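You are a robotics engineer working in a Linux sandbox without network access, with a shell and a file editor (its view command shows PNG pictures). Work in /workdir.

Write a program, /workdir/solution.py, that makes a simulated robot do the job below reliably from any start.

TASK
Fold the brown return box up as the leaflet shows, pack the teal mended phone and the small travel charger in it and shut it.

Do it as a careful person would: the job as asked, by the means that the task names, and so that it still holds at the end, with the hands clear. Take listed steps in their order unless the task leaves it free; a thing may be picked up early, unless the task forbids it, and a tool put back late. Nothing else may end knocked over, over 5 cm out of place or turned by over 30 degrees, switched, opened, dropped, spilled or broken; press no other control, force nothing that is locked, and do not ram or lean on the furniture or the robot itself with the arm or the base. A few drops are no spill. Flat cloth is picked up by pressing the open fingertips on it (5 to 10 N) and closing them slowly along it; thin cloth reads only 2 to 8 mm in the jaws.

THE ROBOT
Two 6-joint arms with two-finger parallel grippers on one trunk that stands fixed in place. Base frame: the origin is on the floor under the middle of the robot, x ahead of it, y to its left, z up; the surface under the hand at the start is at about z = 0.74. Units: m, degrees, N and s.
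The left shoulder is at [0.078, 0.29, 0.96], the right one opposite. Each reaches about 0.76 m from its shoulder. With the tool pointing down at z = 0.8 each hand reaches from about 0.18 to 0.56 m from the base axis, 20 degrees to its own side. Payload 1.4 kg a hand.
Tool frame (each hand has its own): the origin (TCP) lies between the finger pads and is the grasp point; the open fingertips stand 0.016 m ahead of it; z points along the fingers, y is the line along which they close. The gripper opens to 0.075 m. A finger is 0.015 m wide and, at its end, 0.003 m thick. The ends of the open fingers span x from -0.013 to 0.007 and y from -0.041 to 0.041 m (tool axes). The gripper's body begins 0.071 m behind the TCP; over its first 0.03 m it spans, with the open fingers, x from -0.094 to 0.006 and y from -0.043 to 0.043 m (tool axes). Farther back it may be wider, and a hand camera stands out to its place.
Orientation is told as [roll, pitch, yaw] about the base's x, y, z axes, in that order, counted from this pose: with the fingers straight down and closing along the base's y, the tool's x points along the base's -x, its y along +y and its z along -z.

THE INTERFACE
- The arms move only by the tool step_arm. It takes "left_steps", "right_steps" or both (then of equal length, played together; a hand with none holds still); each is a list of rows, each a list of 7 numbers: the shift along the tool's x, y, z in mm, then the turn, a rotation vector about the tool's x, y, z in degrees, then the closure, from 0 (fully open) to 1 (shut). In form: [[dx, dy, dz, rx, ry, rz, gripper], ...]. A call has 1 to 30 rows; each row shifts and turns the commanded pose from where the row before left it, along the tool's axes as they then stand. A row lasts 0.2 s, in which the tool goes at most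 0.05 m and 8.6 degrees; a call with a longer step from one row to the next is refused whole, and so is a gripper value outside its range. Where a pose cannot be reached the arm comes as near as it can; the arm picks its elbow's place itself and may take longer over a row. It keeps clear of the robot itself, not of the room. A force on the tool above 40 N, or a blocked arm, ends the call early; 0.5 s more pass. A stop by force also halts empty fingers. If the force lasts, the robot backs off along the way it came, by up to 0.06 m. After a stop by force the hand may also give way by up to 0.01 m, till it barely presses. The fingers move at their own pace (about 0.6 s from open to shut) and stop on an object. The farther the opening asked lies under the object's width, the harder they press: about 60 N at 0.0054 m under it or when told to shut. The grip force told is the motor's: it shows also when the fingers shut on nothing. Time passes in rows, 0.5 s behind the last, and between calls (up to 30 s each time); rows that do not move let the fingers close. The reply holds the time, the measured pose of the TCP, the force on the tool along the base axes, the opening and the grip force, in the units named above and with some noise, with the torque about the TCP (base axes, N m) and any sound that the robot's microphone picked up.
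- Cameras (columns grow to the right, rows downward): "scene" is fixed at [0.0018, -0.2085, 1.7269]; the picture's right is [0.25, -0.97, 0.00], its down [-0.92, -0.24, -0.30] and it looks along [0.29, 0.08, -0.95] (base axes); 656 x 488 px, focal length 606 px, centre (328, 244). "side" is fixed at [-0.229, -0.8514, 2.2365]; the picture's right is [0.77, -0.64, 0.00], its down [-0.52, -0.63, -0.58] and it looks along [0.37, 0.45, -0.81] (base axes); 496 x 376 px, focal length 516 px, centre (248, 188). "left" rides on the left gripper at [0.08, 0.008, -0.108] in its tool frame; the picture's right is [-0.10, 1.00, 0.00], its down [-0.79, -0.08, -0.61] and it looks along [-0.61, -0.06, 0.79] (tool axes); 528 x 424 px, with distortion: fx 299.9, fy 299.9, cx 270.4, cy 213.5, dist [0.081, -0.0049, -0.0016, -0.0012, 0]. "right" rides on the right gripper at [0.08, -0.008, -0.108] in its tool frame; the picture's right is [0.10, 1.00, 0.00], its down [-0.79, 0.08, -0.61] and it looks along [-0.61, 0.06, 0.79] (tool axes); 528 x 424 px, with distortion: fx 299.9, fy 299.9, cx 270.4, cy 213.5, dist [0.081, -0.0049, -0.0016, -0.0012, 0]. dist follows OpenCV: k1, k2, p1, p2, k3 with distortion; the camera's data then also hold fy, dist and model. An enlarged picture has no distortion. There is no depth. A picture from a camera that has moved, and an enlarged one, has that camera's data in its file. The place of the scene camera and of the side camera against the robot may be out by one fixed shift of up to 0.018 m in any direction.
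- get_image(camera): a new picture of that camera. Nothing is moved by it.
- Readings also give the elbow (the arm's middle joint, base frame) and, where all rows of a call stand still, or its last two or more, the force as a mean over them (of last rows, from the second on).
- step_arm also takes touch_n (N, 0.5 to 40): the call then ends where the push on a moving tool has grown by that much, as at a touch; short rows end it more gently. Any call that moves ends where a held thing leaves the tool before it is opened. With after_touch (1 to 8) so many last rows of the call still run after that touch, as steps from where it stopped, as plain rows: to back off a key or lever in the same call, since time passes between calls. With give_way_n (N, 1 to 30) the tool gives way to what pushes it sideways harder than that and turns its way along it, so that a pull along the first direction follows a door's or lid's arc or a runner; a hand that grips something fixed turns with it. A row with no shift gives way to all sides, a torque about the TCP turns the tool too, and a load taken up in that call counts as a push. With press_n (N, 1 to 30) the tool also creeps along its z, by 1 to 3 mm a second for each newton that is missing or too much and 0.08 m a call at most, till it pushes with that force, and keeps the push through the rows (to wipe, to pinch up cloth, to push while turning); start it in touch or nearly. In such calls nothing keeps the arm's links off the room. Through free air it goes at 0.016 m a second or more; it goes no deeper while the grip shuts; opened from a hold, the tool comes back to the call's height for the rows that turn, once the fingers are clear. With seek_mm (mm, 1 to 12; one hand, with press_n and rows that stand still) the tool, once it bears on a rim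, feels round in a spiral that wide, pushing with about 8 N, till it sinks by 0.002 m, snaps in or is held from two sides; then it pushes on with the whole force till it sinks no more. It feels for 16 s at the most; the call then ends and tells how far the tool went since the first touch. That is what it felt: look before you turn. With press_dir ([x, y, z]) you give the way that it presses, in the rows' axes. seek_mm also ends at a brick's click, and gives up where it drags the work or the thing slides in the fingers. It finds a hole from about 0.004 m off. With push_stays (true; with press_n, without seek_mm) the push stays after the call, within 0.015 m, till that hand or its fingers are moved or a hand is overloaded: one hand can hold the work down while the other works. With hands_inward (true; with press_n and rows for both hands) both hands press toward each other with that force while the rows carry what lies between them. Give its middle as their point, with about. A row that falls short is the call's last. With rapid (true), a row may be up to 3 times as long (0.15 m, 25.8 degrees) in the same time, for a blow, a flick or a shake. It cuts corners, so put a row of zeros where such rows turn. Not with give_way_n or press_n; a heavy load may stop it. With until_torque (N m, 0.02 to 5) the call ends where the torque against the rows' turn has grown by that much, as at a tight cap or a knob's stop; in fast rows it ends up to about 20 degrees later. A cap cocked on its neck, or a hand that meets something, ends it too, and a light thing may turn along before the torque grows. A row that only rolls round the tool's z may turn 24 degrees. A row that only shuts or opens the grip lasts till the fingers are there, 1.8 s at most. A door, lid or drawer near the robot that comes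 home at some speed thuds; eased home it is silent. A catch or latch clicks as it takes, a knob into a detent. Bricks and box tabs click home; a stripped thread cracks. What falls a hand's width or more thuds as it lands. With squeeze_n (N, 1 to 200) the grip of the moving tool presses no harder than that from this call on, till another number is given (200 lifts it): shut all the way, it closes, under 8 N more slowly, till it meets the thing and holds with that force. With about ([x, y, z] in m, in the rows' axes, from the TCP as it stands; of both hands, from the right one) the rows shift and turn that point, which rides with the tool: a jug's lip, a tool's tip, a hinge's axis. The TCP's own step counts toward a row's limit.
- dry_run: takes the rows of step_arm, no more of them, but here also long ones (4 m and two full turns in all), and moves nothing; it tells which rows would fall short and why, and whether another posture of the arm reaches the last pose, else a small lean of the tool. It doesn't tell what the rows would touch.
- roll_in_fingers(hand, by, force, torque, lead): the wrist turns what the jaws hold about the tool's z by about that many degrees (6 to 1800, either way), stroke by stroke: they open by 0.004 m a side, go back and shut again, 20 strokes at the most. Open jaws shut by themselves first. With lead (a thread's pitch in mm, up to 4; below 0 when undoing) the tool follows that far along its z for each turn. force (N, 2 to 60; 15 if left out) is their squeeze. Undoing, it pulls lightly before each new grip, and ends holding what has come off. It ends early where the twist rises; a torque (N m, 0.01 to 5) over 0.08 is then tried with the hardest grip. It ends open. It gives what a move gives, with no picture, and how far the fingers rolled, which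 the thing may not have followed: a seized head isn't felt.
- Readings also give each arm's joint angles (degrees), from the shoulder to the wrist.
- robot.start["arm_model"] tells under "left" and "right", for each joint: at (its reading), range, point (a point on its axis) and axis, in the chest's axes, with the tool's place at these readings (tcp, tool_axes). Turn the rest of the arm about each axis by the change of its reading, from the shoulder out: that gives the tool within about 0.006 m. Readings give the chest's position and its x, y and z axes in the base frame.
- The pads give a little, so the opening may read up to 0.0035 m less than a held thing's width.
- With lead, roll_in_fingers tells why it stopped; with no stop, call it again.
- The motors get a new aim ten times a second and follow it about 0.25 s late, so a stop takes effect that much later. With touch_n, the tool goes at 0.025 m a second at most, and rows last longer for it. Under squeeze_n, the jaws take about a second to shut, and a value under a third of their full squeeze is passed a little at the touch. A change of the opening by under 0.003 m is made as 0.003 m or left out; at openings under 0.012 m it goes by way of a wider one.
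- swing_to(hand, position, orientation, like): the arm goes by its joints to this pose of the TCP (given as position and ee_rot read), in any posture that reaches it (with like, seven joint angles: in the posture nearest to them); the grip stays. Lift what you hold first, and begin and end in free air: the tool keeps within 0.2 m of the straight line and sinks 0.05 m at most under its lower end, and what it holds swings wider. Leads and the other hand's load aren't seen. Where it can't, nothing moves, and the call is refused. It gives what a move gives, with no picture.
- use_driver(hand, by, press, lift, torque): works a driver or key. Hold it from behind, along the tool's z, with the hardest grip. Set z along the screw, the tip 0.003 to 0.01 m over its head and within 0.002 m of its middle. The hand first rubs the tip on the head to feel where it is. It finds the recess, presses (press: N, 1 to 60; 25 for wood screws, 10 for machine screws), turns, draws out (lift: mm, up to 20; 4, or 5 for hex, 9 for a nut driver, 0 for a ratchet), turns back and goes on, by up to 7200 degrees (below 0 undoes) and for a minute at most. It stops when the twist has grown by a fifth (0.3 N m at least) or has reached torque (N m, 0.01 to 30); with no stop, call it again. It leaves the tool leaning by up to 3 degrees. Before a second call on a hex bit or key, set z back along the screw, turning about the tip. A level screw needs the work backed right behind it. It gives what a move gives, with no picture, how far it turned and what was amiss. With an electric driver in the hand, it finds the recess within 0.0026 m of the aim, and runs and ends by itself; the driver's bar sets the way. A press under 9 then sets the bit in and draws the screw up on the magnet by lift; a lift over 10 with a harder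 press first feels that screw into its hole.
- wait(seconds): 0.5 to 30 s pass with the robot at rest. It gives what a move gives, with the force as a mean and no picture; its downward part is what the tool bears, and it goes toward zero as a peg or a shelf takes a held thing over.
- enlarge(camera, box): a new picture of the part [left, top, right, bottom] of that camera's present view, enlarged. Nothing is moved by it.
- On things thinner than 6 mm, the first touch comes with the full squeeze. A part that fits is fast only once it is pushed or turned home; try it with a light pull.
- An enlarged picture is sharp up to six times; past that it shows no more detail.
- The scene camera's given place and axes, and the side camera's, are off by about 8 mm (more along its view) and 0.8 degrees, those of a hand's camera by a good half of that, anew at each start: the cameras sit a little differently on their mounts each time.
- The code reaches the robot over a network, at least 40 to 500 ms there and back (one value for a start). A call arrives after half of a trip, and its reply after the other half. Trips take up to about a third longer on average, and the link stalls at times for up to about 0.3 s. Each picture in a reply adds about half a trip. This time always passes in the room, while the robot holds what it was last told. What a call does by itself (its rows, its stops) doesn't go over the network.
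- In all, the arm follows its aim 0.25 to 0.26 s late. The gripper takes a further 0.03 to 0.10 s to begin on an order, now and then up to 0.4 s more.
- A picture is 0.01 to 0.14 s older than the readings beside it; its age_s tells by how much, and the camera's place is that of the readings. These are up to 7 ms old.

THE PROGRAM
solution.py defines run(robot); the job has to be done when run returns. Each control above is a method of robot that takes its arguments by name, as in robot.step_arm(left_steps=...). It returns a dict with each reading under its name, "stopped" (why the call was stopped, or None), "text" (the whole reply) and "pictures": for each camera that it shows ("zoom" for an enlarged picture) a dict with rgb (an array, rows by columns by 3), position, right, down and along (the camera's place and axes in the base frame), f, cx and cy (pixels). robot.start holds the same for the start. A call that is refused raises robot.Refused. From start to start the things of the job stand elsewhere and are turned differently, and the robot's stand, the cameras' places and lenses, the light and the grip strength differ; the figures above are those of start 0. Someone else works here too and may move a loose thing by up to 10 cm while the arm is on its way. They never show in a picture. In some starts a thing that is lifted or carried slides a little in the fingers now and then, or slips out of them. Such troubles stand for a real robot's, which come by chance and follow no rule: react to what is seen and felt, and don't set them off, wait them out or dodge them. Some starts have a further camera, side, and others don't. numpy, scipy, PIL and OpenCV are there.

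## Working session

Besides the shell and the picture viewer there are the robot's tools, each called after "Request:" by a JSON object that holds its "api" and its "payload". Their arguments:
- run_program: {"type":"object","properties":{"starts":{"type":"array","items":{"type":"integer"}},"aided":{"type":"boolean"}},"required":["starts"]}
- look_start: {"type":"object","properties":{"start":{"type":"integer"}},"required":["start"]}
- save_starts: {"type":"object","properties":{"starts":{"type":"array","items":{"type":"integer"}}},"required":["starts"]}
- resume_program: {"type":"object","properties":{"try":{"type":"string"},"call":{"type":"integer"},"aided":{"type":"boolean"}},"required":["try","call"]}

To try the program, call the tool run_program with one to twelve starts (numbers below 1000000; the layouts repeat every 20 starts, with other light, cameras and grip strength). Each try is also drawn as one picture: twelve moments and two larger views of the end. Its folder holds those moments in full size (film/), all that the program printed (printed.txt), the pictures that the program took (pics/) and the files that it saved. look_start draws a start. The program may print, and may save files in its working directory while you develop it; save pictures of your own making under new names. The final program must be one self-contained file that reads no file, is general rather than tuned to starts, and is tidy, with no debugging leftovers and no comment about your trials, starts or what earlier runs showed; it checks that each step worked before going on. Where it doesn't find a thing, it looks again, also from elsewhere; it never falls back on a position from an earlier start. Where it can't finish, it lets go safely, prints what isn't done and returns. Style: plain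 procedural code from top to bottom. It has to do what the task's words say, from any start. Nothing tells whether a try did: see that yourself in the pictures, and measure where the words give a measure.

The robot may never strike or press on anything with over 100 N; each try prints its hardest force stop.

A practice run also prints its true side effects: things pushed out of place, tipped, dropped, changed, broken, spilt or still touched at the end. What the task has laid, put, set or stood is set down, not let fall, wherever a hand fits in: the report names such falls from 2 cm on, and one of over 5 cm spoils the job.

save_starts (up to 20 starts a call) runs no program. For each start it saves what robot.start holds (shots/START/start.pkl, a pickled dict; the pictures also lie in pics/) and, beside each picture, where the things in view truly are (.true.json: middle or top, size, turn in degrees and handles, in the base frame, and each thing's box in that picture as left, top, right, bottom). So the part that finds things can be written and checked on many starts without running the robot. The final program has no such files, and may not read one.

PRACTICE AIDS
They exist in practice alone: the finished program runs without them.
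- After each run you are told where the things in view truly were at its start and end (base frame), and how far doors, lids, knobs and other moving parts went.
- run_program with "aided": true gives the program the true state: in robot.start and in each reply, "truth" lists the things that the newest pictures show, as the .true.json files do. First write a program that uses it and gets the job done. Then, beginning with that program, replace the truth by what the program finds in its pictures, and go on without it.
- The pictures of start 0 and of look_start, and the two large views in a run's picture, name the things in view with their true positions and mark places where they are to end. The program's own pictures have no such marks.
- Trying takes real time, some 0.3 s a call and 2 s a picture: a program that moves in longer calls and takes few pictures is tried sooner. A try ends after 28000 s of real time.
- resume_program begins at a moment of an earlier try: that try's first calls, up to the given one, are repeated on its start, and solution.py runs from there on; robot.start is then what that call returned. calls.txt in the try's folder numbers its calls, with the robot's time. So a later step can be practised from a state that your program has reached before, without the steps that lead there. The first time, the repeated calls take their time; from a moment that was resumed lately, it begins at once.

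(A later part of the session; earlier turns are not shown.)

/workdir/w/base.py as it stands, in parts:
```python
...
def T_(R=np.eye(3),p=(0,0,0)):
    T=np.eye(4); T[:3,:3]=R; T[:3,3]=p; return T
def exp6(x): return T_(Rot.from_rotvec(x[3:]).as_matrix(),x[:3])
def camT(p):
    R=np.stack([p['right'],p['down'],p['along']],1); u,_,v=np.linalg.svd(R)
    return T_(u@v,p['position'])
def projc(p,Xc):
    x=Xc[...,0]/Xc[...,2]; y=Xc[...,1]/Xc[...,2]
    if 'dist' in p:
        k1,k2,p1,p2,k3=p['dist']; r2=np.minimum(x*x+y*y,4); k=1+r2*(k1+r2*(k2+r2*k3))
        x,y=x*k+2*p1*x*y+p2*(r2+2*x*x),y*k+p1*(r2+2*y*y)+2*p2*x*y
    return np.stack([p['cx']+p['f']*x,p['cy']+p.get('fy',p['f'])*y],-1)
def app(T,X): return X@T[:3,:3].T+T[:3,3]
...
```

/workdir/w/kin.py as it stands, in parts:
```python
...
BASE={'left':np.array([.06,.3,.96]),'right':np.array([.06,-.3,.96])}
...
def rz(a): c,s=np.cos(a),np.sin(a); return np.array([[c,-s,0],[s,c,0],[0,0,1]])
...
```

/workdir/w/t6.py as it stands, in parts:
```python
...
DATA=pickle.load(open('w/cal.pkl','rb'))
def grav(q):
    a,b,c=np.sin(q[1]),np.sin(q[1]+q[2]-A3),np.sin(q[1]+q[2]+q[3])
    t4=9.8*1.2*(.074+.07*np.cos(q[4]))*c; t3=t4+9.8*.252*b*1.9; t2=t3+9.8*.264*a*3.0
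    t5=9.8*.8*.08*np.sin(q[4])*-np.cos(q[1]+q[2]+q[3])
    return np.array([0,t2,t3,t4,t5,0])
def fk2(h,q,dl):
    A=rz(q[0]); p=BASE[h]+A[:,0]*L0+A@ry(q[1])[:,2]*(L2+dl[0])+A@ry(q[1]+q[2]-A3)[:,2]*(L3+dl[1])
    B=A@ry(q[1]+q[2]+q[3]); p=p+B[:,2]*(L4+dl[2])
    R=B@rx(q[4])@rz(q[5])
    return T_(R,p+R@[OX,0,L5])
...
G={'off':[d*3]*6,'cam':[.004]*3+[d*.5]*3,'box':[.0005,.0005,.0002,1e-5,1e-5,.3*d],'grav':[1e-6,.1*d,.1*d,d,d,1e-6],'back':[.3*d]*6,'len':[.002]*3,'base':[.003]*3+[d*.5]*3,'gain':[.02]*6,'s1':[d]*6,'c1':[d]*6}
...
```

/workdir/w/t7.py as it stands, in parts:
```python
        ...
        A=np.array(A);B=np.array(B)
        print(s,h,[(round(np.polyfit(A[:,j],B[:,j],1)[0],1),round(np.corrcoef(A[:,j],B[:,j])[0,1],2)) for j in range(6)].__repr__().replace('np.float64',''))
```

View /workdir/w/m.png

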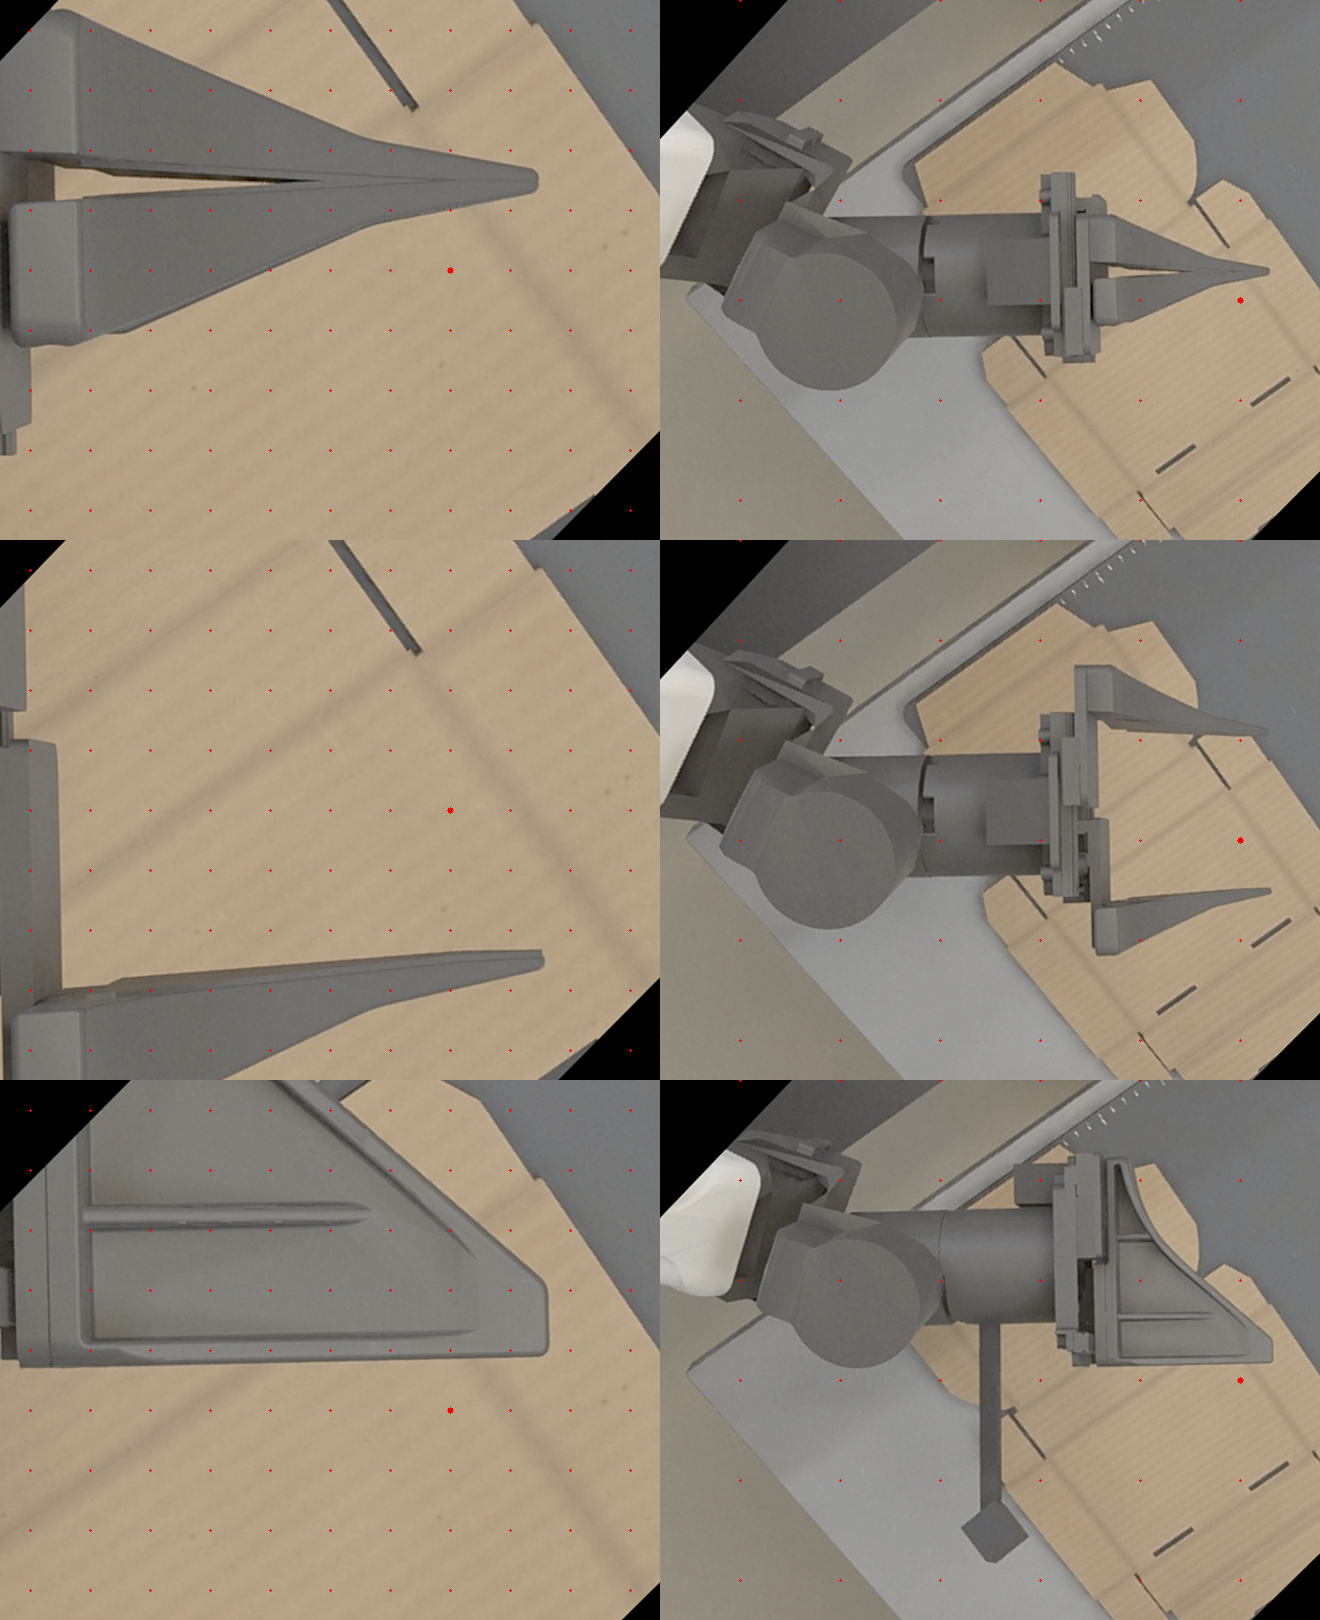

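```bash
cd /workdir; cat > w/t9.py <<'EOF'
exec(open('w/t6.py').read().split('for use in')[0])
use=['off','cam','box','grav','back','base']
G['base']=[.004]*3+[d*.3,d,d*.1]; G['cam']=[.006]*3+[d*.5]*3
def rays(p,uv):
    K=np.array([[p['f'],0,p['cx']],[0,p['fy'],p['cy']],[0,0,1]])
    n=cv2.undistortPoints(np.array(uv,float)[:,None],K,np.array(p['dist']))[:,0]
    return np.c_[n,np.ones(len(n))]
im=np.full((900,1500,3),255,np.uint8); cols=[(0,0,255),(0,160,0),(255,0,0),(0,180,180),(180,0,180),(0,0,0)]
PTS={0:[],1:[]}
for ci,((s,h),(Tb,D)) in enumerate(DATA.items()):
    Em=np.mean([x['E'] for x in D],0); u,_,v=np.linalg.svd(Em[:3,:3]); Em[:3,:3]=u@v
    def un(x):
        P={k:np.zeros(len(v)) for k,v in G.items()}; i=0
        for k in use: P[k]=x[i:i+len(G[k])]*G[k]; i+=len(G[k])
        return P
    def cam(P,o):
        q=o['q']+P['off']+P['grav']*grav(o['q'])+P['back']*np.tanh((o['qc']-o['q'])/(.2*d))
        B=T_(p=BASE[h])
        return B@exp6(P['base'])@np.linalg.inv(B)@fk2(h,q,P['len'])@Em@exp6(P['cam'])
    def errs(x):
        P=un(x); out=[]
        for o in D:
            Tm=cam(P,o)@np.linalg.inv(Em); Tt=Tb@exp6(P['box'])@np.linalg.inv(o['Tbc'])@np.linalg.inv(Em)
            out.append([*(Tm[:3,3]-Tt[:3,3])*1000,*np.degrees(Rot.from_matrix(Tm[:3,:3]@Tt[:3,:3].T).as_rotvec())])
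        return np.array(out)
    x=least_squares(lambda x:np.r_[(errs(x)/[.4,.4,.4,.1,.1,.1]).ravel(),x],np.zeros(sum(len(G[k]) for k in use))).x
    P=un(x); E=Em@exp6(P['cam'])
    print(s,h,Em[:3,3]*1000,'cam',P['cam'][:3]*1000,P['cam'][3:]/d,'base',P['base'][:3]*1000,P['base'][3:]/d,'grav',P['grav']/d,'off',P['off']/d)
    st,LOG=pickle.load(open(f'runs/004_start{s}/log.pkl','rb'))
    L=[l for l in LOG if 'pic' in l and l['h']==h and l['r'][h+'_width']>.03]
    m=np.mean([l['pic']['rgb'][...,0] for l in L],0); m=cv2.resize(m,None,fx=4,fy=4,interpolation=cv2.INTER_CUBIC)
    th=(np.median(m[640:720,800:1400])+np.percentile(m[800:1100],10))/2
    cs,_=cv2.findContours((m<th).astype(np.uint8)[640:1100],cv2.RETR_LIST,cv2.CHAIN_APPROX_NONE)
    uv=np.vstack([c[:,0] for c in cs if len(c)>300]); uv=(uv+[0,640]+.5)/4-.5
    R=rays(L[0]['pic'],uv)@E[:3,:3].T; C=E[:3,3]
    X=(C+R*((.006-C[0])/R[:,0])[:,None])*1000
    for sg in(-1,1):
        k=(sg*X[:,1]>30)&(sg*X[:,1]<45)&(X[:,2]<25); t=X[k]; t=t[t[:,2]>t[:,2].max()-.7].mean(0); print('   tip',t)
    for x in X: cv2.circle(im,(int(750+x[1]*12),int(300-x[2]*12)),1,cols[ci],-1)
for y in range(-60,61,10):
    for z in range(-50,21,10): cv2.circle(im,(750+y*12,300-z*12),3,(128,128,128),-1)
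cv2.imwrite('w/m.png',im)
EOF
python3 w/t9.py
```

```text
0 left [  79.79    7.82 -107.3 ] cam [ 1.47  5.71 -5.18] [ 0.    0.04 -0.06] base [14.25 -4.6  -6.6 ] [ 0.04 -1.34  0.  ] grav [ 0.    0.12 -0.07  0.5  -0.81 -0.  ] off [-0.03 -0.6   1.09  3.02 -1.35 -1.76]
   tip [  6.   -39.41  14.2 ]
   tip [ 6.   40.15 13.41]
0 right [  80.33   -8.32 -107.6 ] cam [-1.44 -1.32  1.52] [-0.48  0.35  0.31] base [ 0.88 -0.7  -3.76] [ 0.03 -1.25  0.  ] grav [ 0.    0.08  0.02  0.14 -0.4   0.  ] off [ 0.39 -0.4   1.12 -1.16  0.52  0.4 ]
   tip [  6.   -39.58  13.04]
   tip [ 6.   39.43 13.04]
15 left [  79.83    7.8  -107.08] cam [-4.63  0.7  -3.46] [0.02 0.26 0.33] base [-1.65 -0.38 -2.08] [-0.06 -1.2  -0.  ] grav [-0.    0.07 -0.07  0.64 -0.27 -0.  ] off [-0.87 -0.01  1.2  -1.6  -1.54  1.16]
   tip [  6.   -39.52  14.14]
   tip [ 6.   40.27 13.35]
15 right [  80.61   -8.14 -107.5 ] cam [ 3.05  3.03 -7.23] [ 0.19 -0.04 -0.12] base [-2.42  3.74 -5.53] [ 0.19 -0.93 -0.  ] grav [-0.    0.05 -0.02  0.28 -0.39  0.  ] off [-0.16 -0.09  0.57 -0.19  0.83 -0.78]
   tip [  6.   -39.51  13.39]
   tip [ 6.   40.03 13.04]
6 left [  79.86    7.86 -107.18] cam [1.07 6.07 4.67] [ 0.21 -0.11 -0.01] base [-5.02 -4.05 -5.64] [-0.19 -1.07  0.  ] grav [ 0.    0.05 -0.17  0.85 -0.9   0.  ] off [ 0.26  0.12  0.57 -0.66 -0.16  2.42]
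   tip [  6.   -38.92  13.36]
   tip [ 6.   39.92 12.76]
6 right [  79.42   -8.2  -106.99] cam [ -1.94  -2.48 -13.2 ] [-0.44 -0.1  -0.14] base [-10.24  -3.52  -0.32] [ 0.13 -0.93  0.  ] grav [ 0.    0.03  0.04  0.36 -0.51 -0.  ] off [ 0.42  0.72 -0.33 -3.67 -0.25 -3.01]
   tip [  6.   -39.81  15.49]
   tip [ 6.   40.37 15.9 ]
```

View /workdir/w/m.png

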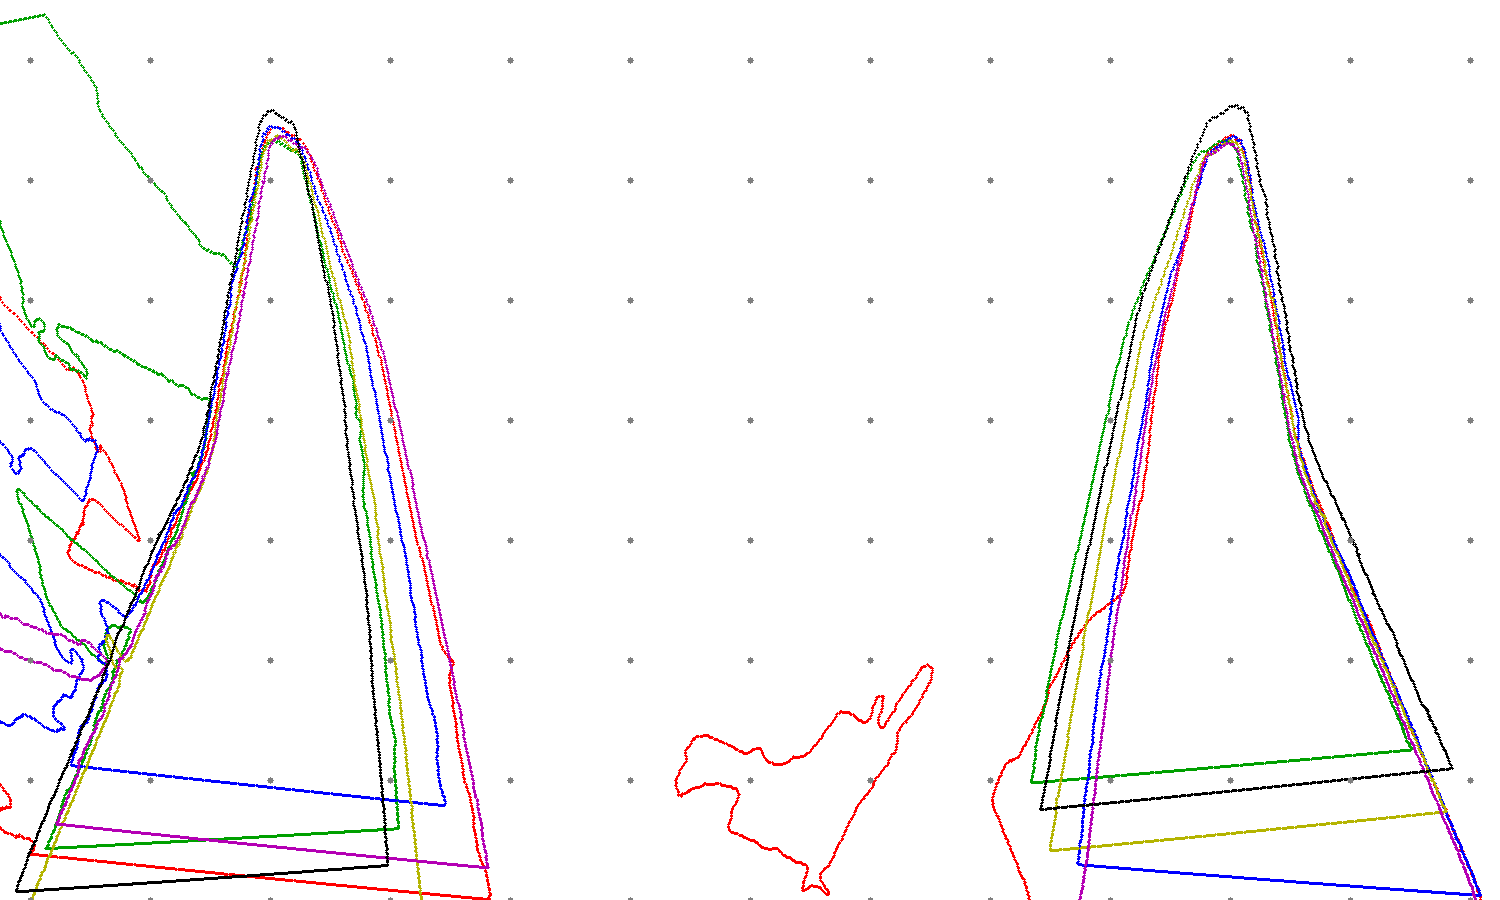

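```bash
cd /workdir; cat > w/t10.py <<'EOF'
import sys,json; sys.path.insert(0,'w')
from kin import *
np.set_printoptions(suppress=True,precision=2,linewidth=200)
for s in range(20):
    st=pickle.load(open(f'shots/{s}/start.pkl','rb')); p=st['pictures']['scene']
    T={t['name']:t for c in ('scene','side','left','right') for t in json.load(open(f'shots/{s}/pics/000_{c}.true.json'))['things']}
    b=T['brown return box']; Tb=T_(rz(np.radians(b['yaw'])),b['centre'])
    def col(X):
        q=projc(p,app(np.linalg.inv(camT(p)),np.array(X))).round().astype(int); k=(q[:,0]>=0)&(q[:,0]<656)&(q[:,1]>=0)&(q[:,1]<488)
        c=np.median(p['rgb'][q[k,1],q[k,0]],0) if k.any() else np.ones(3); return c,round((c[0]-c[2])/(c[0]+c[2]),2)
    g=np.mgrid[-1:1:9j,-1:1:9j].reshape(2,-1).T
    ph=np.array(T['teal mended phone']['centre'])
    print(s,'card',*col(app(Tb,np.c_[g*[.07,.12]+[0,.04],0*g[:,0]])),'board',*col(np.c_[g*[.05,.05]+[ph[0]-.05,ph[1]-.1],0*g[:,0]+.746]),'floor',*col(np.c_[g*[.1,.1]+[.5,.9],0*g[:,0]]),p['f'],p['rgb'].shape)
EOF
python3 w/t10.py 2>&1 | sed 's/np.float64//g'
```

```text
0 card [121. 101.  77.] 0.22 board [62. 64. 68.] -0.05 floor [115.  108.   95.5] 0.09 606.3 (488, 656, 3)
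1 card [128. 106.  74.] 0.27 board [65. 66. 65.] 0.0 floor [104.  96.  80.] 0.13 419.8 (488, 656, 3)
2 card [156. 130.  92.] 0.26 board [85. 86. 85.] 0.0 floor [131. 121. 101.] 0.13 525.7 (488, 656, 3)
3 card [123.  96.  69.] 0.28 board [69. 64. 60.] 0.07 floor [1. 1. 1.] 0.0 453.4 (488, 656, 3)
4 card [139. 115.  84.] 0.25 board [77. 79. 81.] -0.03 floor [93. 87. 73.] 0.12 491.5 (488, 656, 3)
5 card [121. 100.  68.] 0.28 board [68. 69. 67.] 0.01 floor [83. 76. 61.] 0.15 495.0 (488, 656, 3)
6 card [155. 124.  88.] 0.28 board [87. 85. 86.] 0.01 floor [100.  89.  72.] 0.16 489.2 (488, 656, 3)
7 card [151. 121.  90.] 0.25 board [85. 84. 87.] -0.01 floor [116. 106.  90.] 0.13 383.7 (488, 656, 3)
8 card [154. 127.  88.] 0.27 board [85. 85. 83.] 0.01 floor [129. 117.  95.] 0.15 406.4 (488, 656, 3)
9 card [149. 116.  79.] 0.31 board [83. 80. 77.] 0.04 floor [92. 79. 62.] 0.19 468.5 (488, 656, 3)
10 card [165. 137.  99.] 0.25 board [108. 110. 109.] -0.0 floor [1. 1. 1.] 0.0 670.4 (488, 656, 3)
11 card [159. 127.  90.] 0.28 board [93. 90. 89.] 0.02 floor [93. 86. 79.] 0.08 670.4 (488, 656, 3)
12 card [138. 109.  78.] 0.28 board [79. 77. 77.] 0.01 floor [94.5 85.  69.5] 0.15 639.3 (488, 656, 3)
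13 card [149. 130.  99.] 0.2 board [63. 65. 66.] -0.02 floor [138. 135. 119.] 0.07 531.5 (488, 656, 3)
14 card [159. 124.  86.] 0.3 board [86. 81. 80.] 0.04 floor [107.  93.  74.] 0.18 520.2 (488, 656, 3)
15 card [135. 111.  81.] 0.25 board [62. 62. 62.] 0.0 floor [1. 1. 1.] 0.0 670.4 (488, 656, 3)
16 card [150. 113.  72.] 0.35 board [77. 67. 58.] 0.14 floor [80. 72. 62.] 0.13 670.4 (488, 656, 3)
17 card [171. 134.  91.] 0.31 board [93. 88. 84.] 0.05 floor [127. 109.  85.] 0.2 443.1 (488, 656, 3)
18 card [159. 134.  94.] 0.26 board [115. 110. 102.] 0.06 floor [122. 113.  91.] 0.15 670.4 (488, 656, 3)
19 card [131. 109.  80.] 0.24 board [76. 77. 79.] -0.02 floor [109. 104.  93.] 0.08 516.0 (488, 656, 3)
```

```bash
cd /workdir; python3 - <<'EOF'
import pickle
base=None
for s in (0,15,6):
    st,LOG=pickle.load(open(f'runs/004_start{s}/log.pkl','rb'))
    for i,l in enumerate(LOG):
        r=l['r']; base=base or set(r)
        ex={k:r[k] for k in r if k not in base and 'mean' not in k and 'allow' not in k}
        if ex or r['stopped']: print(s,i,l['h'],ex,r['stopped'])
print(base)
EOF
```

```text
6 40 left {'left hand out of reach, approached as far as the arm can': "row 1 (row 1: the arm would meet the robot's body; short by 0.005 m and 1.0 degrees)"} None
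{'right_elbow', 'right_joint angles', 'left_torque', 'left_width', 'right_width', "right joints allow a turn about the tool's z of", 'right_torque', 'chest position', 'left_position', 'right_ee_rot', 'left_grasp_force', 'right_grasp_force', 'pictures', 'stopped', 'left_ee_rot', 'chest axes', 'left_wrist_force', 'right_position', 'left_elbow', 'time_s', 'truth', 'right_wrist_force', 'left_joint angles', 'text'}
```

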